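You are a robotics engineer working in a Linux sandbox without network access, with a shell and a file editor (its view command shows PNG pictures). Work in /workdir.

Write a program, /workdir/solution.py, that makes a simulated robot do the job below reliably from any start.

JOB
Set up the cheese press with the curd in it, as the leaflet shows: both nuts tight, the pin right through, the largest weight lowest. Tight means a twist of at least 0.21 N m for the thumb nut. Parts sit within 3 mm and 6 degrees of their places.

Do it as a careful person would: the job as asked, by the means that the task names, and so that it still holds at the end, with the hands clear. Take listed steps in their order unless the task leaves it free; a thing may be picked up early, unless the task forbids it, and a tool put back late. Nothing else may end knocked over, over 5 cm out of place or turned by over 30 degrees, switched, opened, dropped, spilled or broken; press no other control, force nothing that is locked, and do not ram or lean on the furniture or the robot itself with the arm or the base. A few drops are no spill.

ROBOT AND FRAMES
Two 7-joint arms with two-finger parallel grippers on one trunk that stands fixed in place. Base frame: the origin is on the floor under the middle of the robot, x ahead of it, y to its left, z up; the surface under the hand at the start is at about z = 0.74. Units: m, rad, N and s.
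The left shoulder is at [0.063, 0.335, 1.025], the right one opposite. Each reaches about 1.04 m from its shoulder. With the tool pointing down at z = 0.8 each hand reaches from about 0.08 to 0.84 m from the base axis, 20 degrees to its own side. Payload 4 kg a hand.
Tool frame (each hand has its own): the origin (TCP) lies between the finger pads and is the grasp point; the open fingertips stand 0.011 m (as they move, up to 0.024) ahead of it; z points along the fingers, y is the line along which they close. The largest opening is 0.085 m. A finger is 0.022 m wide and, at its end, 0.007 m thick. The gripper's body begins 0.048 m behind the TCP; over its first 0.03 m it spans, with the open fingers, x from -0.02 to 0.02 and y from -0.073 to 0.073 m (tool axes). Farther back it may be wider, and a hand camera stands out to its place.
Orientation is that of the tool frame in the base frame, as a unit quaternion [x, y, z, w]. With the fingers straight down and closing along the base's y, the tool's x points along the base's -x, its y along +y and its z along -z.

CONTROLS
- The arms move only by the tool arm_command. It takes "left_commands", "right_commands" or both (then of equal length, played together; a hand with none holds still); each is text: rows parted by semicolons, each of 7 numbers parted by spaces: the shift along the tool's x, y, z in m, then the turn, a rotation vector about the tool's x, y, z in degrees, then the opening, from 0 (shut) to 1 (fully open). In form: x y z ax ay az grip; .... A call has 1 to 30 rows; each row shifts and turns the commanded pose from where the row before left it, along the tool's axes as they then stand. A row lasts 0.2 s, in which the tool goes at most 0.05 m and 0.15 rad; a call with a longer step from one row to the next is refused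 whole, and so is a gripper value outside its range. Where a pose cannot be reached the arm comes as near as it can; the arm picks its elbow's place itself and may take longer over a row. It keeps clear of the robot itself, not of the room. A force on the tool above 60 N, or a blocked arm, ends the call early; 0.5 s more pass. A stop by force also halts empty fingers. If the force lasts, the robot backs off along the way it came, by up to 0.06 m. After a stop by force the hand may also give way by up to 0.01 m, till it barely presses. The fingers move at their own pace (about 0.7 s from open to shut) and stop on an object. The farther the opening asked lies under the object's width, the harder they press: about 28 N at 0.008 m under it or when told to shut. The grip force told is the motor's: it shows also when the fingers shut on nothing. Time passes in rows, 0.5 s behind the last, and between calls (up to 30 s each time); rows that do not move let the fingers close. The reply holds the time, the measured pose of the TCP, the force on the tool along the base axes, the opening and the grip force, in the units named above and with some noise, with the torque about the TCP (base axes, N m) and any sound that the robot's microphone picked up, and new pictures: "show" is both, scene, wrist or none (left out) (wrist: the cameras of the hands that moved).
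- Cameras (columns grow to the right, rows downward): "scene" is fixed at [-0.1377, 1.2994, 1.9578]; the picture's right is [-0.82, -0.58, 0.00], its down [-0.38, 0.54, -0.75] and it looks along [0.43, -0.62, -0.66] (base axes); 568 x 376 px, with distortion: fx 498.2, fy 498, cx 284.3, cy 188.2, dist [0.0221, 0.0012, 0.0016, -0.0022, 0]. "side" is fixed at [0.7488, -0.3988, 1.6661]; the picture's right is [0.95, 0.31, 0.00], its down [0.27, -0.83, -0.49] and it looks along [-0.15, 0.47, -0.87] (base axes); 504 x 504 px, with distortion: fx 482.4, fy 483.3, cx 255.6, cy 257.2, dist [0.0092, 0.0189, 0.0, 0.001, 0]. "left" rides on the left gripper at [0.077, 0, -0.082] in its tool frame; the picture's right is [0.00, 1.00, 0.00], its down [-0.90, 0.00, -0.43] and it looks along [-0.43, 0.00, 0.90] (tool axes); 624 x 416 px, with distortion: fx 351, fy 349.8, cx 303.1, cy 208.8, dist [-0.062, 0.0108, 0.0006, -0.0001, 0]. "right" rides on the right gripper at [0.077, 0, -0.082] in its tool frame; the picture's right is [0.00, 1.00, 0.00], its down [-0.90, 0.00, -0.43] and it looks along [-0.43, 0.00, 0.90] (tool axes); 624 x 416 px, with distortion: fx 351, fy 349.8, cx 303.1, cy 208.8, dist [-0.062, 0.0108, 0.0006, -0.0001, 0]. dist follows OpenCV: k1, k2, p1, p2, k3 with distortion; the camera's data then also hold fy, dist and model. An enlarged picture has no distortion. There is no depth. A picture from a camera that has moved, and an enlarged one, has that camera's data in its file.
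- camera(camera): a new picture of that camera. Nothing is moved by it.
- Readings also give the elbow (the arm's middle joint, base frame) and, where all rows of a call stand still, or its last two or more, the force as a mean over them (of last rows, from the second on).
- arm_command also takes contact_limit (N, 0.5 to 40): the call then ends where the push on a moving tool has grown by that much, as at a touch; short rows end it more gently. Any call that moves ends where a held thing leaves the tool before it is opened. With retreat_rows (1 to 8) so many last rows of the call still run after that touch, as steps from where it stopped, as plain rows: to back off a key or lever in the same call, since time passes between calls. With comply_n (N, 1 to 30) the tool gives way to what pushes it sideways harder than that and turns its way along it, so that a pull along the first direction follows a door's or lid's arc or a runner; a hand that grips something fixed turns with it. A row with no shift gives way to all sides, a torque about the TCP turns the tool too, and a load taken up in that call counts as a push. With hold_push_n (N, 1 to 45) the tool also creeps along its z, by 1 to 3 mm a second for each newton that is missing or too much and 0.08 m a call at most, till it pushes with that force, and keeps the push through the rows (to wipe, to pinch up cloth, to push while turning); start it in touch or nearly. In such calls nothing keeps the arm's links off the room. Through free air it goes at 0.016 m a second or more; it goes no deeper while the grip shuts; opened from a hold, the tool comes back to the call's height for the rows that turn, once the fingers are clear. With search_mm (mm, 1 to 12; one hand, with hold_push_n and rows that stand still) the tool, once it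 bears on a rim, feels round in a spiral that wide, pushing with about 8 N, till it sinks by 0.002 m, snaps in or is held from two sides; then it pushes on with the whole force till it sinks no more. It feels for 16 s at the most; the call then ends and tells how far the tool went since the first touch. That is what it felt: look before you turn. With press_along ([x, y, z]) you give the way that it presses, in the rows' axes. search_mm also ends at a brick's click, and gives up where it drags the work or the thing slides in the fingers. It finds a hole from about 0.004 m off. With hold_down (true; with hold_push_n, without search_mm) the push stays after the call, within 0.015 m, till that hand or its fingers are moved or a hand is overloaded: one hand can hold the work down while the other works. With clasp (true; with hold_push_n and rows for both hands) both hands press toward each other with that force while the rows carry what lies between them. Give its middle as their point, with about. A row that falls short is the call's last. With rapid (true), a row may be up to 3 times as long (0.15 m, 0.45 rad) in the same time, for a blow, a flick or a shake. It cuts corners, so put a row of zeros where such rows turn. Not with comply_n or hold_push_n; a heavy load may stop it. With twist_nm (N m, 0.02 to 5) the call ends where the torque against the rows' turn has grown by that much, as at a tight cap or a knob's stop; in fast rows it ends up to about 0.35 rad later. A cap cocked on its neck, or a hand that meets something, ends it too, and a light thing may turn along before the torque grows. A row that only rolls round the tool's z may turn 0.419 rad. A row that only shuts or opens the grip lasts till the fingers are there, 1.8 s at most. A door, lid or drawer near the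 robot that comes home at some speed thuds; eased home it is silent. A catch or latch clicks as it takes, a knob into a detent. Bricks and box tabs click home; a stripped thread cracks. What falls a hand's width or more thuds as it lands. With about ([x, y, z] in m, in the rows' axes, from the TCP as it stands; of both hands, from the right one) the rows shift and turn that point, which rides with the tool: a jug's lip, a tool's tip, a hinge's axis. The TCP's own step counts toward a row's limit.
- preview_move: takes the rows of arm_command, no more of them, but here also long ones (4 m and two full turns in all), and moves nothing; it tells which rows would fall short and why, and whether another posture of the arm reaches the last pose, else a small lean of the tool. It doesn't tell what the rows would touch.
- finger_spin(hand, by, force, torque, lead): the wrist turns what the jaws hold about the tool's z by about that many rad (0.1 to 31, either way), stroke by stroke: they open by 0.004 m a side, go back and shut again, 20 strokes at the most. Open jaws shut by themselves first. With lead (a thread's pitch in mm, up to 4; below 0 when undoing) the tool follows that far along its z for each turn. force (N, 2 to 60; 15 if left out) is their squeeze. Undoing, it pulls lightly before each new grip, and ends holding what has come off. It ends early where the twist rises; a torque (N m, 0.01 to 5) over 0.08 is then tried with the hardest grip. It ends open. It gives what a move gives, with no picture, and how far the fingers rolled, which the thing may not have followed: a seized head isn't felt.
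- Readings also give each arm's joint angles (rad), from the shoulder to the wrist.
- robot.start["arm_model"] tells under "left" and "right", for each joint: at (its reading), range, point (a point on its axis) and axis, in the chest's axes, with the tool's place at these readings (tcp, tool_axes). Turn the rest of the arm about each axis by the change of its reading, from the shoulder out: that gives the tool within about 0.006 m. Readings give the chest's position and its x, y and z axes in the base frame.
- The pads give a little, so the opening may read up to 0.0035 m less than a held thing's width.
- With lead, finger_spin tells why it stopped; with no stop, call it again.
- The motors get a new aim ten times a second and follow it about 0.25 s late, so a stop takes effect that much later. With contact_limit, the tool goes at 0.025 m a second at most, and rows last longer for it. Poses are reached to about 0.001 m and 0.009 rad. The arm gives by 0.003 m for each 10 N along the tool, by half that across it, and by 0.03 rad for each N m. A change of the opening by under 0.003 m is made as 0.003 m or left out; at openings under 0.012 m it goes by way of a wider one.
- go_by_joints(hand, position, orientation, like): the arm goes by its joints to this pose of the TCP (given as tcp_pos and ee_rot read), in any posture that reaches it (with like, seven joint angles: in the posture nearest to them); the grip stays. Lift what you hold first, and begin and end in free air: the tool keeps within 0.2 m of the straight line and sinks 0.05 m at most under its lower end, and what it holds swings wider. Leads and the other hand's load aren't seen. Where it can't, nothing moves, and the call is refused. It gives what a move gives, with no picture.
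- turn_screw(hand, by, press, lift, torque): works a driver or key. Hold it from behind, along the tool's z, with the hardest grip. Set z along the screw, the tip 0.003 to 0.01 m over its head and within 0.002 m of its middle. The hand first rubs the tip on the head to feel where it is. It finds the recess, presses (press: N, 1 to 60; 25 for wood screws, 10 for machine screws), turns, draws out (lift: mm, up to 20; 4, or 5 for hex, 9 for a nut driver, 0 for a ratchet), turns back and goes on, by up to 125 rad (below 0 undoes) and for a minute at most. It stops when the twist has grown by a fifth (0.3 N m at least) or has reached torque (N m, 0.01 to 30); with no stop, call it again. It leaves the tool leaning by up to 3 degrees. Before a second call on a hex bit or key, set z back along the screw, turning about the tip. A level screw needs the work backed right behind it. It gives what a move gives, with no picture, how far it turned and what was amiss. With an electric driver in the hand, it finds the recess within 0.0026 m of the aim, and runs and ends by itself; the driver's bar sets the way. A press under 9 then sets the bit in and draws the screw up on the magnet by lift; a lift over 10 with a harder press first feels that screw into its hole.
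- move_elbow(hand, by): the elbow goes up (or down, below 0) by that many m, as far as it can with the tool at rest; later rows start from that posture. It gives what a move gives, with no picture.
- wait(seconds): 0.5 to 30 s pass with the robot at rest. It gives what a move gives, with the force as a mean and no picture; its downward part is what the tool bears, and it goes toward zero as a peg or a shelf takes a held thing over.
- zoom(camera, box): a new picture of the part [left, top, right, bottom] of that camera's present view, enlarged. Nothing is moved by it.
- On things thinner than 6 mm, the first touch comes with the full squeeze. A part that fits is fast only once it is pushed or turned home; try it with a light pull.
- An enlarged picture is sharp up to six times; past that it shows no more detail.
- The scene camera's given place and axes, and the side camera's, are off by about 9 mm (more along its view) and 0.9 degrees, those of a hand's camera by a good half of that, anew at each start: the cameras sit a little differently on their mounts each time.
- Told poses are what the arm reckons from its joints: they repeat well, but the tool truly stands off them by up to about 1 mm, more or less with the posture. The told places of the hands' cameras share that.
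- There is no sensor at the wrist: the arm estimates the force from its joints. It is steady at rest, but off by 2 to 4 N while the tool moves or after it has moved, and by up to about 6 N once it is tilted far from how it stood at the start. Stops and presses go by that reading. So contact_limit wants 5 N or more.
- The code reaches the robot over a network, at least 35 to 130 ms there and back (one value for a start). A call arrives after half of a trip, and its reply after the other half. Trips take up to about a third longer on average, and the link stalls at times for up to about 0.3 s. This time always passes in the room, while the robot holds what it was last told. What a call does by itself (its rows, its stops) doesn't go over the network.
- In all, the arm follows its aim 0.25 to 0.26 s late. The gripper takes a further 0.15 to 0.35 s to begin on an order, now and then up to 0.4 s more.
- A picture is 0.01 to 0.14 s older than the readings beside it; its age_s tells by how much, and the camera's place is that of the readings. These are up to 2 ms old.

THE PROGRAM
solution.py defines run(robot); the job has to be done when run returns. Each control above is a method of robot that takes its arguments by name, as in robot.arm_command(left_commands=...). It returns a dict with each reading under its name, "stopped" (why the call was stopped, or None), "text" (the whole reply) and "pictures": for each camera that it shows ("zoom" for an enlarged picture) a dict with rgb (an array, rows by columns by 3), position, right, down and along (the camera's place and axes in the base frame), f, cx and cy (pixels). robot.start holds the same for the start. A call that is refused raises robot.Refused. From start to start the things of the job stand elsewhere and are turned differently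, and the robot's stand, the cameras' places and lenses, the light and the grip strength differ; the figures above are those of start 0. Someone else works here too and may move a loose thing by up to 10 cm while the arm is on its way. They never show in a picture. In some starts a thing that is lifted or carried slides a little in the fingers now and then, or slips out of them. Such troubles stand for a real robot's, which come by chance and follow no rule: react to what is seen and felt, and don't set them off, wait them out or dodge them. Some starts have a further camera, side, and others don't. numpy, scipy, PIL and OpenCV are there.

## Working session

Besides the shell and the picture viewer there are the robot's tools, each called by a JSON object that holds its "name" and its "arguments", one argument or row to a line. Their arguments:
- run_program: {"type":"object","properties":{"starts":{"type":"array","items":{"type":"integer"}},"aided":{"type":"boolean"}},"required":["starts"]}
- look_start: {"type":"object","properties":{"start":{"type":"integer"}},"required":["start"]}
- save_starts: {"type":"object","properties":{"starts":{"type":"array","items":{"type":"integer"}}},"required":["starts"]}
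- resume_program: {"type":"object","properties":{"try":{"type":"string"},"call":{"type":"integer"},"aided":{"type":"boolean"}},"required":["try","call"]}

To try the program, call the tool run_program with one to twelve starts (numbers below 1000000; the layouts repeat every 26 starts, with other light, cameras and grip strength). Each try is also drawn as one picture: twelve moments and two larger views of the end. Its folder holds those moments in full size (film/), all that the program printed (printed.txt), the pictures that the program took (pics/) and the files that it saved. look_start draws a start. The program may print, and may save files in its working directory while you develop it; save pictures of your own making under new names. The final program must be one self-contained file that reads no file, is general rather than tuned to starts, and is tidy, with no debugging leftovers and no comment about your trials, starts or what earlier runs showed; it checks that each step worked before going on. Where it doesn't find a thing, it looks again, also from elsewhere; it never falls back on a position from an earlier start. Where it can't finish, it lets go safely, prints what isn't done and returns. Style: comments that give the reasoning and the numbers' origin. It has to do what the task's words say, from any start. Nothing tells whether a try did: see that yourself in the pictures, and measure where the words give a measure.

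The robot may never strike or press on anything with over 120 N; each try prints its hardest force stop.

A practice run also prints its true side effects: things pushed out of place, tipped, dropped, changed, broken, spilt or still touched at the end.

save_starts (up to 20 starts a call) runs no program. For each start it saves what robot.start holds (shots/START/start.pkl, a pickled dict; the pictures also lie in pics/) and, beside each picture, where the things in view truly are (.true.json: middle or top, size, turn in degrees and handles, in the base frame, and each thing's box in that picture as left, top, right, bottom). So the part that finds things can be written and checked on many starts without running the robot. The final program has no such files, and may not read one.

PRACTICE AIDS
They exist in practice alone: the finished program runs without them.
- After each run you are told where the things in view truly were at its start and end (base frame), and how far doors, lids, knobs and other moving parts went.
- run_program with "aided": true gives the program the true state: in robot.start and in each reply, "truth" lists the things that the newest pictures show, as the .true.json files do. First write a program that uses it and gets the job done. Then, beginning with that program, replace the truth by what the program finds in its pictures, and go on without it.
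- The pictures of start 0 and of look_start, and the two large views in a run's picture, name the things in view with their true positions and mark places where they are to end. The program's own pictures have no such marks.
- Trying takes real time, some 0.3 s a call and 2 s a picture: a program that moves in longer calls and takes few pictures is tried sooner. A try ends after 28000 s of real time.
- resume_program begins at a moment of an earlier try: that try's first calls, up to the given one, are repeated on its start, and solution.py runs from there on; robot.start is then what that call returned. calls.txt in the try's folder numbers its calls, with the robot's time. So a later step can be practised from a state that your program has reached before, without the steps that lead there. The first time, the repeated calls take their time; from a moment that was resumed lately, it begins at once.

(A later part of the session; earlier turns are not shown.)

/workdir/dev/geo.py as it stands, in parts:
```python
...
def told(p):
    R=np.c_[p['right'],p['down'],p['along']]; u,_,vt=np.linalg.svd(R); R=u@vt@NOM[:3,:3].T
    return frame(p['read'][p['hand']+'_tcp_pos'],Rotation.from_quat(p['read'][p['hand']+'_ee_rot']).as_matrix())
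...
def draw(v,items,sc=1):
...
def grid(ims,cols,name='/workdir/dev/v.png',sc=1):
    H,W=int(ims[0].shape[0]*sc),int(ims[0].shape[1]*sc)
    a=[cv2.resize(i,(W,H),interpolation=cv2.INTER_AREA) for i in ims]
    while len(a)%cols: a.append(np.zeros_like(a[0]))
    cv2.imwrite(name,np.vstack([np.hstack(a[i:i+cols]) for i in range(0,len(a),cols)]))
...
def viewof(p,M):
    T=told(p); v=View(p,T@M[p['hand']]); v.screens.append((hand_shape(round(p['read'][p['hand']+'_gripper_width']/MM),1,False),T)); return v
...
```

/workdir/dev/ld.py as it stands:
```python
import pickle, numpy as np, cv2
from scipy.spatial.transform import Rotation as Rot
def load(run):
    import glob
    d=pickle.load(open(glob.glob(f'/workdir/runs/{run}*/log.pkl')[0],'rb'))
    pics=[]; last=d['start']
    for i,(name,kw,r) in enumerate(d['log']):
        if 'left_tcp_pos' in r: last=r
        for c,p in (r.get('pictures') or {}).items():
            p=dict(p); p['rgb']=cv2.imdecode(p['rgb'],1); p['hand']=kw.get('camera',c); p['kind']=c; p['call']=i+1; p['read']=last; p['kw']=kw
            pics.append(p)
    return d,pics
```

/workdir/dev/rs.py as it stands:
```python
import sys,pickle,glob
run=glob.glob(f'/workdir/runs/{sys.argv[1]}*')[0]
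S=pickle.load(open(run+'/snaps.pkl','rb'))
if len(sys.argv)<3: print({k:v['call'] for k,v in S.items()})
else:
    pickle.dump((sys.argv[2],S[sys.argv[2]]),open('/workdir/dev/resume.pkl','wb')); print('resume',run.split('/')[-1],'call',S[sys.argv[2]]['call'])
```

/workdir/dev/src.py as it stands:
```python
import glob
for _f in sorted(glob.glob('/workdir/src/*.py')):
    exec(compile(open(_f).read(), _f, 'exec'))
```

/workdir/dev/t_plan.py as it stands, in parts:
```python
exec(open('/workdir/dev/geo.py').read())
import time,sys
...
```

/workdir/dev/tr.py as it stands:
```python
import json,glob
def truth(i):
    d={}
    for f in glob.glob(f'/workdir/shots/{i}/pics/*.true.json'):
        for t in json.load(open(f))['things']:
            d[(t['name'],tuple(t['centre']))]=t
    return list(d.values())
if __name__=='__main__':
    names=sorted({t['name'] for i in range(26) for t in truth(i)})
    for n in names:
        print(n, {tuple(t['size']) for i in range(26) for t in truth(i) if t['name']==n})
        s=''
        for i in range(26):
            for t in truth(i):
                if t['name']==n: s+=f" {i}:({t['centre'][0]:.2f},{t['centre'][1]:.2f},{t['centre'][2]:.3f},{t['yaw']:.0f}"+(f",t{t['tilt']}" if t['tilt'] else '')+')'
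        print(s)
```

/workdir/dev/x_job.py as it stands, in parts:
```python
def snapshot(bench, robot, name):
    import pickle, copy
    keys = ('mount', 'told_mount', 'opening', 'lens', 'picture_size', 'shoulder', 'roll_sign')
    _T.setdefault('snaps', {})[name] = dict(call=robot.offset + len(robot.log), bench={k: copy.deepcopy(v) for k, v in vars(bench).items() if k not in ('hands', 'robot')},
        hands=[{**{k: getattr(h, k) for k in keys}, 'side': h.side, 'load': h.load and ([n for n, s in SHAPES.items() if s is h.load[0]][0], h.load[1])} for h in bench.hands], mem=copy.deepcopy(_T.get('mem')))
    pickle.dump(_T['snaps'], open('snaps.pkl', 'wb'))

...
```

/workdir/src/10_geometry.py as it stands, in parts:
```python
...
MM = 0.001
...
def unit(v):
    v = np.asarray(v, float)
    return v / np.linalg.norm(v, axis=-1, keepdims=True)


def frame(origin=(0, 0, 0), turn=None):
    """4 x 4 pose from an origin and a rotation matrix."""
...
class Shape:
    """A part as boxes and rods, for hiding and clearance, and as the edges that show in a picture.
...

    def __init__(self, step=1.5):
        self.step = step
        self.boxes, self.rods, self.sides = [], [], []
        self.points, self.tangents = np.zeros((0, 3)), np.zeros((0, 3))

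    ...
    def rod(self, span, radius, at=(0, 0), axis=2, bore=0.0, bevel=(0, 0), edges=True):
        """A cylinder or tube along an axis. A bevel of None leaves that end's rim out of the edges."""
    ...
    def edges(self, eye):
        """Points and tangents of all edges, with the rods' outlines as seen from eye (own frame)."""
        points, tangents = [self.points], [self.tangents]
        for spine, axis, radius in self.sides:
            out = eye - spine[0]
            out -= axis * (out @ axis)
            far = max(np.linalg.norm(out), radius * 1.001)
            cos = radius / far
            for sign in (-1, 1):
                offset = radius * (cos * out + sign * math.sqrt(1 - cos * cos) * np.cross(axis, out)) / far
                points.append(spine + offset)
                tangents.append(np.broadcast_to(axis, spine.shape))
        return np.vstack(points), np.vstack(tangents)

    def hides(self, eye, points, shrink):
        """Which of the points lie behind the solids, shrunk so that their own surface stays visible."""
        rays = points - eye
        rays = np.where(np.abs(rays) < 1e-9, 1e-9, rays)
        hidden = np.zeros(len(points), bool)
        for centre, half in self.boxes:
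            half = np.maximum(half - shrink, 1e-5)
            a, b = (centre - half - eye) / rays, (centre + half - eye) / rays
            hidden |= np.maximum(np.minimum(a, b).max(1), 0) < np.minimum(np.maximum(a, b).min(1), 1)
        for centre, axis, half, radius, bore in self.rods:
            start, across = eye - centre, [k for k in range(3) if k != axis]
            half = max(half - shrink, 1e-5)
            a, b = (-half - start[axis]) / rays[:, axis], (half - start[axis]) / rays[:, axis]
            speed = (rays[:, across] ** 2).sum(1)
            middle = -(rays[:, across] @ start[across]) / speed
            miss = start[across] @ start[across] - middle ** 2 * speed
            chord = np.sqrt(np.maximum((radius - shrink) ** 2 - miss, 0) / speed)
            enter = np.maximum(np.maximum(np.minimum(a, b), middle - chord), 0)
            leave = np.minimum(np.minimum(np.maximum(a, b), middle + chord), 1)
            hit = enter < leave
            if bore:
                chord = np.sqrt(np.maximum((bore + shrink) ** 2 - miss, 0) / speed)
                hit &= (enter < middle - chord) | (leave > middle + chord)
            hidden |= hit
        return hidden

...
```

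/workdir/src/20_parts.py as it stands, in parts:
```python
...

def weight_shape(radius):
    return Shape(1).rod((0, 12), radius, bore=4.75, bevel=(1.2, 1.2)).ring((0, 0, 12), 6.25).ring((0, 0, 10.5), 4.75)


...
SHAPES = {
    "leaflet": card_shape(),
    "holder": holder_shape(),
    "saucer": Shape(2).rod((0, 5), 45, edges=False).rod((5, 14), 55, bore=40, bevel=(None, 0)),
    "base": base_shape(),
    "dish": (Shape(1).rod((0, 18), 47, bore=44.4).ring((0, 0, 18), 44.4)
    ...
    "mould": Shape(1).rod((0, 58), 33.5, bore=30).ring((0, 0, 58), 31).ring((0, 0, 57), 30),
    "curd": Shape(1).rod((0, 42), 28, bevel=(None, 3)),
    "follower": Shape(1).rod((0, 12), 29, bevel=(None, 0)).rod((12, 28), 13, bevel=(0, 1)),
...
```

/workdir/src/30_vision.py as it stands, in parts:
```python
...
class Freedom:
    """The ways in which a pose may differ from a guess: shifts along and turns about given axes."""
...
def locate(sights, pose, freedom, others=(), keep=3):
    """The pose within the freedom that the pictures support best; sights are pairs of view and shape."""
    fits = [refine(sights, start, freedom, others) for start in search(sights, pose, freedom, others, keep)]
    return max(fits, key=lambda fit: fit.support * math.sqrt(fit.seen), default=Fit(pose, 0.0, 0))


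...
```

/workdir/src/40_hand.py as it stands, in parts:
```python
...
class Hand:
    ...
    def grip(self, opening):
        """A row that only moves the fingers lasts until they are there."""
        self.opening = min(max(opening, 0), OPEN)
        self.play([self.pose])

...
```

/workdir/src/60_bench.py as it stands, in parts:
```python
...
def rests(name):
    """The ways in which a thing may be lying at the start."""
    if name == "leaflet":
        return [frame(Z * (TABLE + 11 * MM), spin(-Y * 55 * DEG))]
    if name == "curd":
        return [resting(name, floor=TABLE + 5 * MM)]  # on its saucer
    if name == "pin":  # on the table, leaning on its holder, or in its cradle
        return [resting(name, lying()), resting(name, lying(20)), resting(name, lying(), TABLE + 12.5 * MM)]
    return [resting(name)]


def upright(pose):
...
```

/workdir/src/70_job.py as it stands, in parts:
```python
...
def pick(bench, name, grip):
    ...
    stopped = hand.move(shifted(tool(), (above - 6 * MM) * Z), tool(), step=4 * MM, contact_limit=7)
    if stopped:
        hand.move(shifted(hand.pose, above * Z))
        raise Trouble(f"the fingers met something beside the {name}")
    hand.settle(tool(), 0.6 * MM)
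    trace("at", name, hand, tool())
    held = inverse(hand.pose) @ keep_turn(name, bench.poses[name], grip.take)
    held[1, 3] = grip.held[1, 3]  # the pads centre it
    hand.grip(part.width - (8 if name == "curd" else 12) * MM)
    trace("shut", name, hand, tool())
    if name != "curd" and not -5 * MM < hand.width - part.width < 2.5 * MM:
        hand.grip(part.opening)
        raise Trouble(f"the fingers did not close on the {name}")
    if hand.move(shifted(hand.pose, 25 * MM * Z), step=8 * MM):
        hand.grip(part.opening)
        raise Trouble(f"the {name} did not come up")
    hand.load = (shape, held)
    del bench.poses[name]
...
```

View /workdir/dev/v.png

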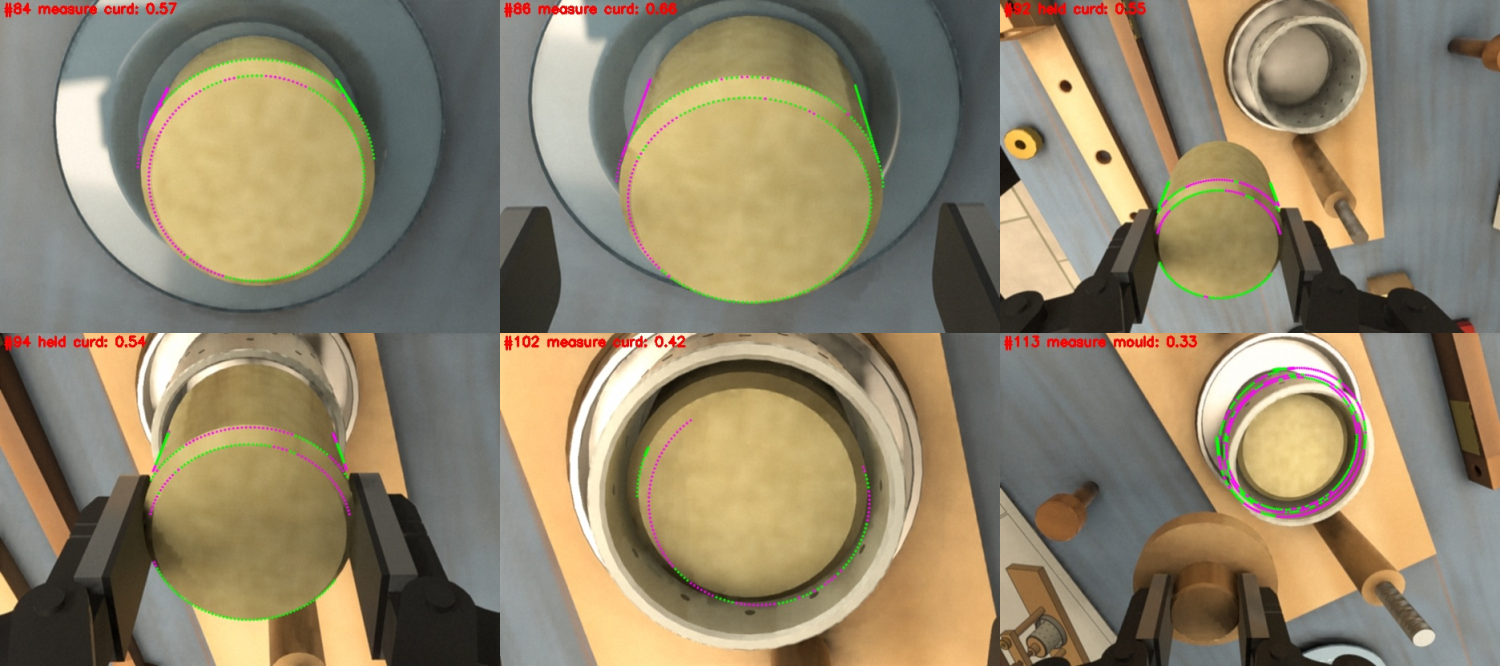

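```bash
cd /workdir; cat > dev/t_curd.py <<'E'
exec(open('/workdir/dev/geo.py').read())
S=pickle.load(open('/workdir/runs/018_start19/snaps.pkl','rb'))['curd']; M={h['side']:h['mount'] for h in S['hands']}
d,pics=load('018_start19')
class Sq(Shape):
    def __init__(s,base,sc): s.base=base; s.sc=np.array(sc); s.middle=base.middle
    def edges(s,eye):
        p,t=s.base.edges(eye/s.sc); return p*s.sc,unit(t*s.sc)
    def hides(s,eye,p,k): return s.base.hides(eye/s.sc,p/s.sc,k)
ims=[]
for p in pics:
    c=p['call']+68
    if c not in (73,84,86,92,94): continue
    v=viewof(p,M); T=told(p); print(c,p['read']['left_gripper_width'],p['read']['left_grasp_force'])
    if c>90: pose=T@frame([0,0,(0.7932-0.745)],np.diag([1,-1,-1.]))
    else: pose=frame([.6464,.3303,.745],T[:3,:3]@np.diag([1,-1,-1.]))
    res=[]
    for sx in (1,1.015,1.03,1.05):
      for sy in (0.86,0.88,0.9,0.92,0.94,0.96,0.98,1):
        for bv in (3,):
            sh=Sq(Shape(1).rod((0,42),28,bevel=(bv,3)),[sx,sy,1])
            f=locate([(v,sh)],pose,Freedom([X*3*MM,Y*3*MM,Z*(2 if c>90 else .2)*MM]),keep=1); res.append((f.support,sx,sy,bv,(f.pose-pose)[:3,3]/MM,sh,f.pose))
    res.sort(key=lambda r:-r[0])
    for r in res[:3]: print('  %.2f'%r[0],*r[1:5])
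    ims.append(draw(v,[res[0][5:]]))
grid(ims,3,sc=.8)
E
python dev/t_curd.py
```

```text
73 0.0725 0.1
  0.93 1 1 3 [ 0.   -0.05  0.08]
  0.91 1.015 1 3 [-0.16  0.23  0.12]
  0.80 1.03 1 3 [-0.27  0.37  0.54]
84 0.0722 0.2
  0.82 1 0.98 3 [1.66 1.27 0.39]
  0.76 1.015 1 3 [ 1.88  0.49 -1.5 ]
  0.69 1.03 1 3 [ 1.88  0.27 -0.34]
86 0.0722 0.1
  0.88 1 0.98 3 [1.44 1.3  0.95]
  0.80 1.015 1 3 [ 1.74  0.09 -0.92]
  0.77 1.03 1 3 [ 1.78 -0.29 -0.96]
92 0.0491 2.7
  0.82 1.015 0.9 3 [-0.13 -0.35 -0.85]
  0.78 1 0.9 3 [ 0.02  0.14 -0.33]
  0.78 1 0.88 3 [0.27 1.05 1.18]
94 0.0491 2.2
  0.86 1.015 0.9 3 [-0.1  -0.31 -1.02]
  0.80 1 0.88 3 [0.25 0.88 1.03]
  0.77 1.03 0.9 3 [-0.13 -0.55 -0.66]
```

View /workdir/dev/v.png

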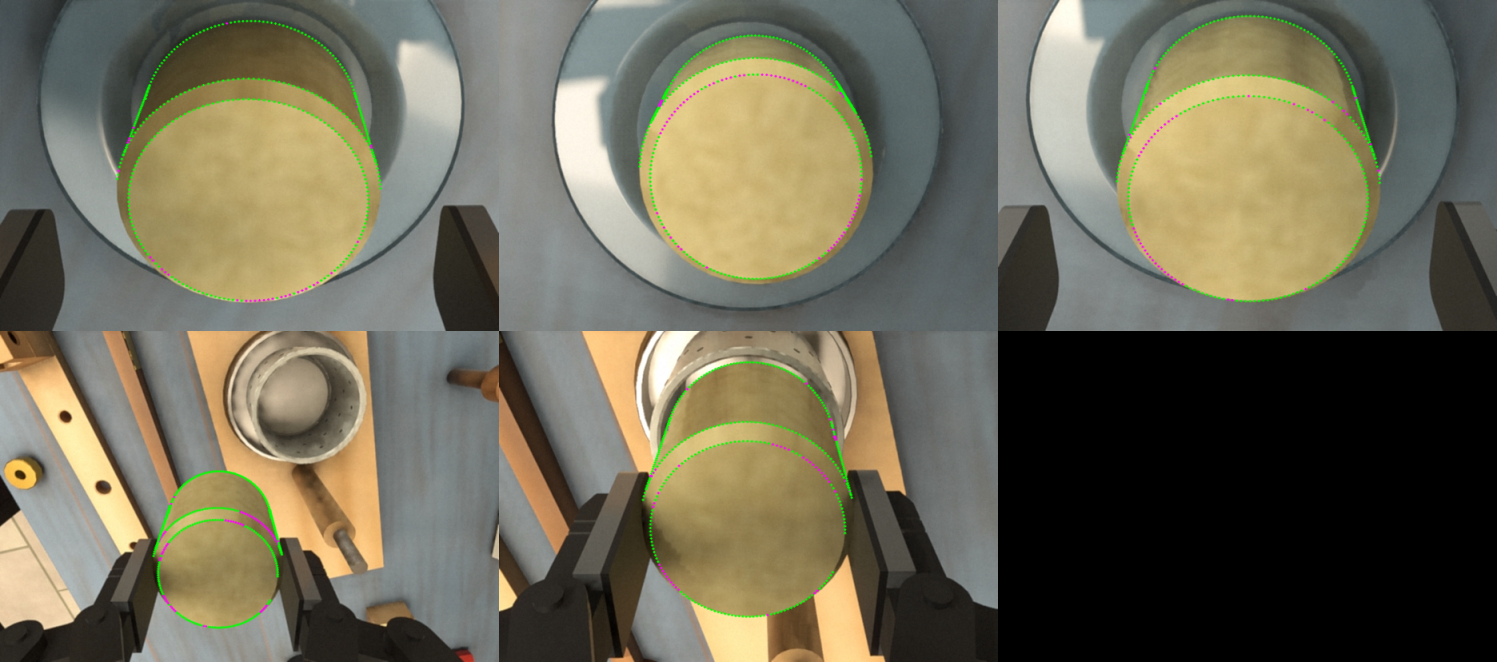

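```bash
cd /workdir; python - <<'P'
s=open('src/10_geometry.py').read()
s=s.replace('''    def __init__(self, step=1.5):
        self.step = step
''','''    def __init__(self, step=1.5, squash=1.0):
        self.step, self.scale = step, np.array([1, squash, 1])  # a soft part looks narrower between the pads
''')
s=s.replace("            out = eye - spine[0]\n","            out = eye / self.scale - spine[0]\n")
s=s.replace("        return np.vstack(points), np.vstack(tangents)\n","        return np.vstack(points) * self.scale, np.vstack(tangents) * self.scale\n")
s=s.replace("        rays = points - eye\n        rays = np.where","        eye, rays = eye / self.scale, (points - eye) / self.scale\n        rays = np.where")
open('src/10_geometry.py','w').write(s)
s=open('src/20_parts.py').read()
s=s.replace('''def weight_shape(''','''def curd_shape(width=56):
    return Shape(1, width / 56).rod((0, 42), 28, bevel=(3, 3))


def weight_shape(''')
s=s.replace('Shape(1).rod((0, 42), 28, bevel=(None, 3)),','curd_shape(),')
open('src/20_parts.py','w').write(s)
s=open('src/70_job.py').read()
s=s.replace('''    hand.grip(part.width - (8 if name == "curd" else 12) * MM)
''','''    if name == "curd":
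        hand.grip(part.width - 1.5 * MM)
        hand.grip(part.width - 6 * MM)
        shape = curd_shape(hand.width / MM + 1.3)
    else:
        hand.grip(part.width - 12 * MM)
''')
open('src/70_job.py','w').write(s)
s=open('dev/x_job.py').read()
s=s.replace("[n for n, s in SHAPES.items() if s is h.load[0]][0]","([n for n, s in SHAPES.items() if s is h.load[0]] + ['curd'])[0]")
open('dev/x_job.py','w').write(s)
P
dev/b; python dev/rs.py 016 curd
```

```text
1445 solution.py
resume 016_start19 call 68
```

{"name": "resume_program", "arguments": {
  "try": "016_start19",
  "call": 68
}}

```text
start 19: the program ran to its end; ended at 160 s after 14 calls; force stops 0; side effects: none; picture: runs/019_start19/film.png
truly, at the start (base frame, m): cheese press base middle [0.591, 0.068, 0.812], turned -89.0 degrees; whey dish middle [0.43, 0.298, 0.749], turned -109.0 degrees; cheese mould middle [0.508, 0.432, 0.769], turned -152.0 degrees; round of curd middle [0.646, 0.33, 0.766], turned -88.0 degrees; wooden follower middle [0.725, 0.497, 0.754], turned 39.0 degrees; head rail middle [0.421, 0.078, 0.772], turned -86.0 degrees; press plunger middle [0.722, 0.068, 0.771], turned 133.0 degrees; press arm middle [0.48, 0.047, 0.769], turned -90.0 degrees; pivot pin middle [0.723, -0.26, 0.747], turned 88.0 degrees; large iron weight middle [0.594, -0.369, 0.746], turned -68.0 degrees; middle iron weight middle [0.558, -0.239, 0.746], turned -150.0 degrees; small iron weight middle [0.469, -0.288, 0.746], turned 111.0 degrees; thumb nut middle [0.359, 0.079, 0.747], turned -35.0 degrees; thumb nut middle [0.571, -0.131, 0.747], turned -126.0 degrees; curd saucer middle [0.646, 0.33, 0.747], turned -88.0 degrees; pin holder middle [0.652, -0.21, 0.753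], turned -90.0 degrees
truly, at the end (base frame, m): cheese press base middle [0.591, 0.068, 0.812], turned -89.0 degrees; whey dish middle [0.591, 0.087, 0.764], turned -139.0 degrees; cheese mould middle [0.592, 0.088, 0.788], turned 164.0 degrees; round of curd middle [0.646, 0.33, 0.766], turned -89.0 degrees; wooden follower middle [0.725, 0.497, 0.754], turned 39.0 degrees; head rail middle [0.421, 0.078, 0.772], turned -86.0 degrees; press plunger middle [0.722, 0.068, 0.771], turned 133.0 degrees; press arm middle [0.48, 0.047, 0.769], turned -90.0 degrees; pivot pin middle [0.723, -0.26, 0.747], turned 88.0 degrees; large iron weight middle [0.594, -0.369, 0.746], turned -68.0 degrees; middle iron weight middle [0.558, -0.239, 0.746], turned -150.0 degrees; small iron weight middle [0.469, -0.288, 0.746], turned 111.0 degrees; thumb nut middle [0.359, 0.079, 0.747], turned -35.0 degrees; thumb nut middle [0.571, -0.131, 0.747], turned -126.0 degrees; leaflet middle [0.874, 0.086, 0.873], turned -93.0 degrees; curd saucer middle [0.646, 0.33, 0.747], turned -88.0 degrees
#68 plan curd: left direct cost 0.0 lean 0 take [591.6 54.5 60.1] put [592.6 56.5 64.5]
#71 measure curd: 0.89 376 [-0.1 -0.2 0.0] [0.0 0.0 0.0] z 5.0 tilt 0.0
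#73 measure curd: 0.92 387 [-0.2 0.2 0.0] [0.0 0.0 0.0] z 5.0 tilt 0.0
#77 at curd: t 153 off [0.1 0.4 0.6] [0.1 -0.2 0.3] F [0.3 -1.6 0.1] w 72.5 sq 0 
#79 shut curd: t 156 off [0.3 0.3 0.7] [0.1 -0.2 0.3] F [0.6 -1.7 2.0] w 49.1 sq 17 stopped in row 1 (left hand): the held thing left the tool; the commanded pose is now the measured one
#82 held curd: 0.13 373 [-0.7 0.0 0.6] [0.2 -0.3 0.0] z 123.2 tilt 0.4
TROUBLE the curd is not seen between the fingers
```

```bash
cd /workdir; cat > dev/lg.py <<'E'
import sys; sys.path.insert(0,'/workdir/dev')
from ld import *
import glob
run=glob.glob(f'/workdir/runs/{sys.argv[1]}*')[0]
d,p=load(sys.argv[1]); n=len(open(run+'/calls.txt').read().strip().split('\n')); off=n-len(d['log'])
a,b=int(sys.argv[2]),int(sys.argv[3])
for i,(name,kw,r) in enumerate(d['log']):
    c=i+1+off
    if not a<=c<=b: continue
    if 'time' not in r or name in('zoom','camera'): print(c,name,r.get('refused','')); continue
    s='right' if 'right_commands' in kw or kw.get('hand')=='right' else 'left'
    if name=='wait' and len(sys.argv)>4: s=sys.argv[4]
    rows=kw.get(s+'_commands','').split(';'); o={k:v for k,v in kw.items() if 'commands' not in k}
    q=Rot.from_quat(r[s+'_ee_rot']).as_matrix()
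    print(c,name,s[0],len(rows),'g%.1f'%(float(rows[-1].split()[-1])*85) if rows[0] else '',o or '',f"t{r['time']:.1f}",np.round(np.array(r[s+'_tcp_pos'])*1000,1),'yaw %.1f'%np.degrees(np.arctan2(q[1,0],q[0,0])),'F',r[s+'_ft_force'],'T',r[s+'_wrist_torque'],'w%.1f'%(r[s+'_gripper_width']*1000),r[s+'_grasp_force'],r['stopped'] or '',{k:v for k,v in r.items() if k not in('text','pictures','stopped','time') and not k.startswith(('left','right','chest'))} or '')
E
python dev/lg.py 019 74 82; python dev/lg.py 018 74 99
```

```text
74 arm_command l 8 g72.0 {'contact_limit': 7} t149.8 [646.  329.8 792.4] yaw -59.8 F [1.3, -0.9, 2.1] T [0.04, 0.15, 0.28] w72.2 0.0  
75 arm_command l 2 g72.0  t150.8 [646.8 330.4 792.6] yaw -59.7 F [0.5, -1.1, 1.2] T [0.04, 0.02, 0.19] w72.5 0.0  
76 arm_command l 2 g72.0  t151.7 [646.3 330.7 793.2] yaw -60.4 F [0.3, -1.2, 0.7] T [0.05, 0.03, 0.05] w72.5 0.0  
77 arm_command l 2 g72.0  t152.7 [646.4 330.8 793.4] yaw -59.7 F [0.3, -1.6, 0.1] T [0.09, 0.1, 0.09] w72.5 0.0  
78 arm_command l 1 g54.5  t153.8 [646.2 330.7 793.5] yaw -59.7 F [0.1, -1.6, 0.5] T [0.05, 0.16, 0.11] w55.0 1.2  
79 arm_command l 1 g50.0  t155.6 [646.6 330.7 793.5] yaw -59.7 F [0.6, -1.7, 2.0] T [0.09, 0.11, 0.13] w49.1 17.0 stopped in row 1 (left hand): the held thing left the tool; the commanded pose is now the measured one {'stopped in row 1 (left hand)': 'the held thing left the tool; the commanded pose is now the measured one'}
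80 arm_command l 5 g50.0  t157.2 [646.6 330.4 818.4] yaw -59.7 F [0.1, -0.7, -0.8] T [0.01, -0.06, -0.17] w50.3 0.0  
81 arm_command l 10 g50.0  t159.8 [640.2 104.5 912.2] yaw -88.7 F [0.3, -0.2, 0.3] T [-0.1, -0.11, 0.05] w50.3 0.1  
82 zoom 
74 arm_command l 8 g72.0 {'contact_limit': 7} t150.0 [646.9 330.3 792. ] yaw -60.0 F [1.1, -1.2, 2.0] T [0.13, 0.06, 0.21] w72.5 0.0  
75 arm_command l 2 g72.0  t150.9 [646.9 330.2 793.5] yaw -60.0 F [0.4, -1.3, 0.3] T [0.14, -0.02, 0.11] w72.5 0.1  
76 arm_command l 2 g72.0  t151.9 [645.4 330.5 792. ] yaw -60.0 F [0.3, -1.5, 0.3] T [0.22, 0.02, 0.21] w72.5 0.1  
77 arm_command l 2 g72.0  t152.8 [646.4 329.7 793.4] yaw -60.0 F [0.1, -1.2, -0.1] T [0.14, 0.08, 0.09] w72.5 0.0  
78 arm_command l 1 g48.0  t154.7 [647.  329.5 794.3] yaw -60.0 F [0.0, -1.2, 1.9] T [0.14, 0.14, 0.1] w48.8 7.0  
79 arm_command l 5 g48.0  t156.1 [646.9 329.6 818.9] yaw -60.0 F [-0.4, -1.1, -1.2] T [0.08, -0.04, -0.11] w48.0 0.0 stopped in row 5 (left hand): the held thing left the tool; the commanded pose is now the measured one {'stopped in row 5 (left hand)': 'the held thing left the tool; the commanded pose is now the measured one'}
80 arm_command l 1 g72.0  t157.3 [646.9 329.7 819. ] yaw -60.0 F [-0.5, -1.2, -1.3] T [0.11, -0.05, -0.11] w72.2 0.0  
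81 arm_command l 1 g72.0  t158.2 [646.9 329.7 818.9] yaw -60.0 F [-0.4, -1.1, -1.2] T [0.1, -0.04, -0.1] w72.2 0.1  
82 arm_command l 30 g72.0  t164.8 [649.5 303.7 844.8] yaw 105.0 F [-0.3, 0.0, 1.2] T [-0.03, 0.0, 0.1] w72.2 0.0  
83 arm_command l 2 g72.0  t165.7 [649.7 303.9 845.1] yaw 104.8 F [-0.3, 0.1, 1.3] T [-0.04, 0.0, 0.11] w72.2 0.2  
84 zoom 
85 arm_command l 5 g72.0  t167.5 [647.3 331.3 815. ] yaw 105.3 F [0.2, -0.8, 1.7] T [0.19, -0.06, 0.33] w72.2 0.1  
86 zoom 
87 arm_command l 8 g72.0 {'contact_limit': 7} t169.9 [648.6 331.5 792.5] yaw 104.8 F [-1.0, 0.1, 1.9] T [-0.01, -0.24, 0.31] w72.2 0.0  
88 arm_command l 2 g72.0  t170.8 [648.1 330.8 792.6] yaw 105.1 F [-0.7, 0.0, 0.0] T [0.01, -0.24, 0.12] w72.2 0.2  
89 arm_command l 1 g48.0  t172.0 [648.2 330.8 793.1] yaw 105.2 F [-0.5, -0.2, 1.6] T [0.04, -0.21, 0.15] w49.5 3.8  
90 arm_command l 5 g48.0  t173.5 [647.8 330.2 817.8] yaw 105.2 F [-0.5, 0.5, -2.3] T [-0.11, -0.15, -0.07] w49.1 2.3  
91 arm_command l 14 g48.0  t177.0 [531.2  57.3 919.5] yaw 76.4 F [0.7, 0.1, -0.9] T [-0.08, 0.02, 0.15] w49.1 2.7  
92 zoom 
93 arm_command l 5 g48.0  t179.1 [593.9  91.  884.9] yaw 76.0 F [-0.6, -0.5, 0.6] T [0.07, -0.02, 0.18] w49.1 2.2  
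94 zoom 
95 arm_command l 3 g48.0  t180.6 [593.5  91.3 877.5] yaw 76.1 F [0.5, -1.2, 1.5] T [0.07, 0.17, 0.26] w49.1 2.5  
96 arm_command l 2 g48.0  t181.5 [593.5  91.3 877.2] yaw 76.4 F [0.3, -1.3, 1.4] T [0.04, -0.01, 0.24] w49.1 3.2  
97 arm_command l 2 g48.0  t182.4 [593.1  92.2 876.8] yaw 76.4 F [0.6, -1.3, 0.9] T [0.14, 0.01, 0.26] w49.1 3.0  
98 arm_command l 2 g48.0  t183.4 [594.4  92.1 877.5] yaw 76.0 F [0.0, -1.3, 0.1] T [0.06, -0.09, 0.09] w49.1 2.3  
99 arm_command l 12 g48.0 {'contact_limit': 7} t186.3 [592.8  91.4 846.3] yaw 76.4 F [-0.3, -0.2, 1.5] T [-0.05, 0.0, 0.27] w49.1 3.2  
```

{"name": "run_program", "arguments": {
  "starts": [2,4]
}}

```text
start 2: the program ran to its end; ended at 45 s after 26 calls; force stops 0; side effects: none; picture: runs/020_start2/film.png
truly, at the start (base frame, m): cheese press base middle [0.686, 0.037, 0.812], turned -92.0 degrees; whey dish middle [0.619, 0.29, 0.749], turned 108.0 degrees; cheese mould middle [0.536, 0.42, 0.769], turned 120.0 degrees; round of curd middle [0.762, 0.324, 0.766], turned -99.0 degrees; wooden follower middle [0.876, 0.459, 0.754], turned 47.0 degrees; head rail middle [0.503, 0.083, 0.772], turned 90.0 degrees; press plunger middle [0.837, -0.143, 0.771], turned 158.0 degrees; press arm middle [0.579, 0.027, 0.769], turned -92.0 degrees; pivot pin middle [0.684, -0.288, 0.755], turned -60.0 degrees; large iron weight middle [0.575, -0.335, 0.746], turned 90.0 degrees; middle iron weight middle [0.544, -0.212, 0.746], turned -99.0 degrees; small iron weight middle [0.475, -0.25, 0.746], turned -52.0 degrees; thumb nut middle [0.49, 0.269, 0.747], turned 135.0 degrees; thumb nut middle [0.517, -0.143, 0.747], turned 96.0 degrees; pin holder middle [0.694, -0.236, 0.753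], turned -95.0 degrees; curd saucer middle [0.762, 0.324, 0.747], turned -99.0 degrees
truly, at the end (base frame, m): cheese press base middle [0.686, 0.037, 0.812], turned -92.0 degrees; whey dish middle [0.619, 0.29, 0.749], turned 108.0 degrees; cheese mould middle [0.536, 0.42, 0.769], turned 120.0 degrees; round of curd middle [0.762, 0.324, 0.766], turned -99.0 degrees; wooden follower middle [0.876, 0.459, 0.754], turned 47.0 degrees; head rail middle [0.503, 0.083, 0.772], turned 90.0 degrees; press plunger middle [0.837, -0.143, 0.771], turned 158.0 degrees; press arm middle [0.579, 0.027, 0.769], turned -92.0 degrees; pivot pin middle [0.684, -0.288, 0.755], turned -60.0 degrees; large iron weight middle [0.575, -0.335, 0.746], turned 90.0 degrees; middle iron weight middle [0.544, -0.212, 0.746], turned -99.0 degrees; small iron weight middle [0.475, -0.25, 0.746], turned -52.0 degrees; thumb nut middle [0.49, 0.269, 0.747], turned 135.0 degrees; thumb nut middle [0.517, -0.143, 0.747], turned 96.0 degrees; pin holder middle [0.694, -0.236, 0.753], turned -95.0 degrees
#26 survey base: 0.92 5165 [686.2 56.8 740.0] yaw -92 tilt 0
#26 survey leaflet: 0.43 553 [432.6 35.0 751.0] yaw 0 tilt 55
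#26 survey rail: 0.49 1087 [415.9 -440.9 740.0] yaw 90 tilt 0
#26 survey arm: 0.37 2191 [903.9 130.7 740.0] yaw -90 tilt 0
#26 survey dish: 0.73 3182 [618.9 289.7 740.0] yaw 0 tilt 0
#26 survey mould: 0.70 1700 [535.5 419.3 740.0] yaw 0 tilt 0
#26 survey saucer: 0.55 483 [761.2 323.3 740.0] yaw 0 tilt 0
#26 survey curd: 0.61 926 [761.3 323.5 745.0] yaw 0 tilt 0
#26 survey follower: 0.77 855 [875.7 458.4 740.0] yaw 0 tilt 0
#26 survey holder: 0.76 2716 [693.5 -236.4 740.0] yaw -95 tilt 0
#26 survey large weight: 0.72 1427 [574.9 -335.0 740.0] yaw 0 tilt 0
#26 survey middle weight: 0.72 1248 [543.4 -212.0 740.0] yaw 0 tilt 0
#26 survey plunger: 0.79 755 [836.7 -143.2 740.0] yaw 0 tilt 0
#26 survey first nut: 0.82 657 [516.9 -143.4 740.0] yaw 0 tilt 0
#26 survey second nut: 0.77 516 [490.0 268.5 740.0] yaw 0 tilt 0
#26 survey small weight: 0.74 1044 [475.1 -249.6 740.0] yaw 0 tilt 0
#26 survey pin: 0.43 863 [900.7 -45.6 758.9] yaw -90 tilt 92
TROUBLE neither hand can get at the dish

start 4: the program ran to its end; ended at 97 s after 39 calls; force stops 0; side effects: curd dish is still touched; picture: runs/020_start4/film.png
truly, at the start (base frame, m): cheese press base middle [0.665, 0.115, 0.812], turned -85.0 degrees; whey dish middle [0.513, 0.331, 0.749], turned -16.0 degrees; cheese mould middle [0.497, 0.475, 0.769], turned -62.0 degrees; round of curd middle [0.686, 0.408, 0.766], turned -76.0 degrees; wooden follower middle [0.812, 0.403, 0.754], turned 42.0 degrees; head rail middle [0.414, 0.152, 0.772], turned -91.0 degrees; press plunger middle [0.639, -0.126, 0.771], turned 165.0 degrees; press arm middle [0.526, 0.03, 0.769], turned -97.0 degrees; pivot pin middle [0.708, -0.155, 0.76], turned -102.0 degrees; large iron weight middle [0.666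, -0.268, 0.746], turned -34.0 degrees; middle iron weight middle [0.628, -0.181, 0.746], turned 175.0 degrees; small iron weight middle [0.468, -0.159, 0.746], turned -65.0 degrees; thumb nut middle [0.536, 0.23, 0.747], turned -2.0 degrees; thumb nut middle [0.435, -0.08, 0.747], turned 4.0 degrees; curd saucer middle [0.686, 0.408, 0.747], turned -76.0 degrees; pin holder middle [0.712, -0.131, 0.753], turned -102.0 degrees
truly, at the end (base frame, m): cheese press base middle [0.665, 0.115, 0.812], turned -85.0 degrees; whey dish middle [0.749, 0.16, 0.869], turned -26.0 degrees; cheese mould middle [0.497, 0.475, 0.769], turned -62.0 degrees; round of curd middle [0.686, 0.408, 0.766], turned -76.0 degrees; wooden follower middle [0.812, 0.403, 0.754], turned 42.0 degrees; head rail middle [0.414, 0.152, 0.772], turned -91.0 degrees; press plunger middle [0.639, -0.126, 0.771], turned 165.0 degrees; press arm middle [0.526, 0.03, 0.769], turned -97.0 degrees; pivot pin middle [0.708, -0.155, 0.76], turned -102.0 degrees; large iron weight middle [0.666, -0.268, 0.746], turned -34.0 degrees; middle iron weight middle [0.628, -0.181, 0.746], turned 175.0 degrees; small iron weight middle [0.468, -0.159, 0.746], turned -65.0 degrees; thumb nut middle [0.536, 0.23, 0.747], turned -2.0 degrees; thumb nut middle [0.435, -0.08, 0.747], turned 4.0 degrees; leaflet middle [0.923, 0.055, 0.873], turned -75.0 degrees; curd saucer middle [0.686, 0.408, 0.747], turned -76.0 degrees
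#26 survey base: 0.84 5783 [663.7 134.9 740.0] yaw -85 tilt 0
#26 survey leaflet: 0.55 456 [831.6 45.1 751.0] yaw 15 tilt 55
#26 survey rail: 0.71 1861 [413.6 125.0 740.0] yaw -91 tilt 0
#26 survey arm: 0.84 2648 [543.6 165.8 740.0] yaw -97 tilt 0
#26 survey dish: 0.74 3784 [513.9 331.5 740.0] yaw 0 tilt 0
#26 survey mould: 0.67 1749 [497.4 475.3 740.0] yaw 0 tilt 0
#26 survey saucer: 0.52 713 [686.2 407.7 740.0] yaw 0 tilt 0
#26 survey curd: 0.62 1657 [687.1 409.0 745.0] yaw 0 tilt 0
#26 survey follower: 0.82 862 [813.0 403.9 740.0] yaw 0 tilt 0
#26 survey holder: 0.73 4171 [711.6 -130.7 740.0] yaw -102 tilt 0
#26 survey large weight: 0.72 1651 [666.0 -268.2 740.0] yaw 0 tilt 0
#26 survey middle weight: 0.65 2150 [627.5 -181.1 740.0] yaw 0 tilt 0
#26 survey plunger: 0.83 1504 [638.2 -126.5 740.0] yaw 0 tilt 0
#26 survey first nut: 0.83 1300 [536.2 230.5 740.0] yaw 0 tilt 0
#26 survey second nut: 0.82 976 [434.7 -80.0 740.0] yaw 0 tilt 0
#26 survey small weight: 0.70 1033 [467.0 -158.4 740.0] yaw 0 tilt 0
#26 survey pin: 0.43 699 [797.6 159.3 745.7] yaw 106 tilt 79
#26 plan dish: left direct cost 0.6 lean 0 take [414.5 29.0 73.6] put [597.7 54.9 65.3]
#30 measure dish: 0.66 1001 [-0.1 -0.7 0.0] [0.0 0.0 0.0] z 0.0 tilt 0.0
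#32 measure dish: 0.63 840 [0.1 0.0 0.0] [0.0 0.0 0.0] z 0.0 tilt 0.0
#36 at dish: t 90 off [0.1 -0.0 0.1] [-0.3 -0.0 -0.0] F [0.5 0.4 -1.3] w 13.6 sq 0 
#37 shut dish: t 91 off [0.1 -0.0 0.1] [-0.3 -0.0 0.1] F [0.4 0.6 -1.3] w 3.2 sq 25 
TROUBLE the left hand did not get through: 853
right_grasp_force: 0.1
right_joint angles: [-0.136, 0.096, 0.656, 1.74, -0.056, 1.325, 0.401]
right_elbow: [0.1029, -0.343, 1.443]
left joints allow a turn about the tool's z of: [2.269, -3.84]
chest position: [-0.0, 0.0001, 1.0248]
chest axes: [[1.0, 0.0, 0.0], [0.0, 1.0, 0.0], [0.0, 0.0, 1.0]]
```

```bash
cd /workdir; python dev/lg.py 020_start4 37 39; python - <<'P'
import sys; sys.path.insert(0,'dev')
from ld import *
d,p=load('020_start4')
print(d['log'][-1][2]['text'][:900]); print(d['log'][-1][1])
d,p=load('020_start2')
ims=[cv2.resize(q['rgb'],None,fx=.62,fy=.62,interpolation=cv2.INTER_AREA) for q in p[4:12]]
sc=cv2.resize(d['start']['pictures']['scene']['rgb'][:,:,::-1],ims[0].shape[1::-1]); ims.append(sc)
cv2.imwrite('dev/v.png',np.vstack([np.hstack(ims[i:i+3]) for i in (0,3,6)]))
P
```

```text
37 arm_command l 1 g0.0  t91.3 [470.4 319.2 772.7] yaw -74.9 F [0.4, 0.6, -1.3] T [0.0, 0.14, 0.05] w3.2 24.7  
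38 arm_command l 5 g0.0  t92.8 [470.4 318.8 797.8] yaw -75.0 F [0.9, -0.8, -3.7] T [0.06, 0.29, -0.14] w3.2 25.1  
39 arm_command l 15 g0.0  t96.5 [704.5 155.7 893. ] yaw -84.6 F [-0.1, 0.5, -1.9] T [-0.1, -0.01, -0.03] w3.2 25.0  
time: 96.5
left_tcp_pos: [0.7045, 0.1557, 0.893]
left_ee_rot: [0.74, -0.673, 0.004, 0.002]
left_ft_force: [-0.1, 0.5, -1.9]
left_wrist_torque: [-0.1, -0.01, -0.03]
left_gripper_width: 0.0032
left_grasp_force: 25.0
left_joint angles: [3.056, -1.274, 1.693, 0.749, 1.276, 1.696, 0.81]
left_elbow: [0.4601, 0.3521, 1.1541]
left hand out of reach, approached as far as the arm can: row 13 (row 13: joint 1 at its end (1 is at the shoulder); short by 0.012 m and 0.017 rad)
right_tcp_pos: [0.318, -0.5592, 1.0573]
right_ee_rot: [0.98, -0.2, -0.002, 0.002]
right_ft_force: [0.0, -0.6, 0.5]
right_wrist_torque: [-0.05, 0.02, 0.02]
right_gripper_width: 0.0853
right_grasp_force: 0.1
right_joint angles: [-0.136, 0.096, 0.656, 1.74, -0.056, 1.325, 0.401]
right_elbow: [0.1029, -0.343, 1.443]
left joints allow a turn about the tool's z of: [2.269, -3.84]
chest position: [-0.0, 0.0001, 1.0248]
chest axes: [[1
{'left_commands': '0.00000 0.00000 0.00000 0.00000 0.00000 0.00000 0.00000; 0.01411 -0.01178 -0.02165 -0.00347 -0.00046 0.61869 0.00000; 0.01399 -0.01193 -0.02165 -0.00347 -0.00046 0.61869 0.00000; 0.01386 -0.01208 -0.02165 -0.00347 -0.00046 0.61869 0.00000; 0.01372 -0.01223 -0.02165 -0.00347 -0.00046 0.61869 0.00000; 0.01359 -0.01237 -0.02165 -0.00347 -0.00046 0.61869 0.00000; 0.01346 -0.01252 -0.02165 -0.00347 -0.00046 0.61869 0.00000; 0.02645 -0.02535 -0.00864 -0.00694 -0.00091 1.23738 0.00000; 0.02588 -0.02591 -0.00574 -0.00694 -0.00091 1.23738 0.00000; 0.02531 -0.02647 -0.00521 -0.00694 -0.00091 1.23738 0.00000; 0.02468 -0.02701 0.00432 -0.00694 -0.00091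 1.23738 0.00000; 0.01189 -0.01379 0.03001 -0.00347 -0.00046 0.61869 0.00000; 0.01174 -0.01392 0.03001 -0.00347 -0.00046 0.61869 0.00000; -0.00009 -0.00001 0.01600 0.00000 0.00000 0.00000 0.00000; 0.00000 0.00000 0.00000 0.00000 0.00000 0.00000 0.00000'}
```

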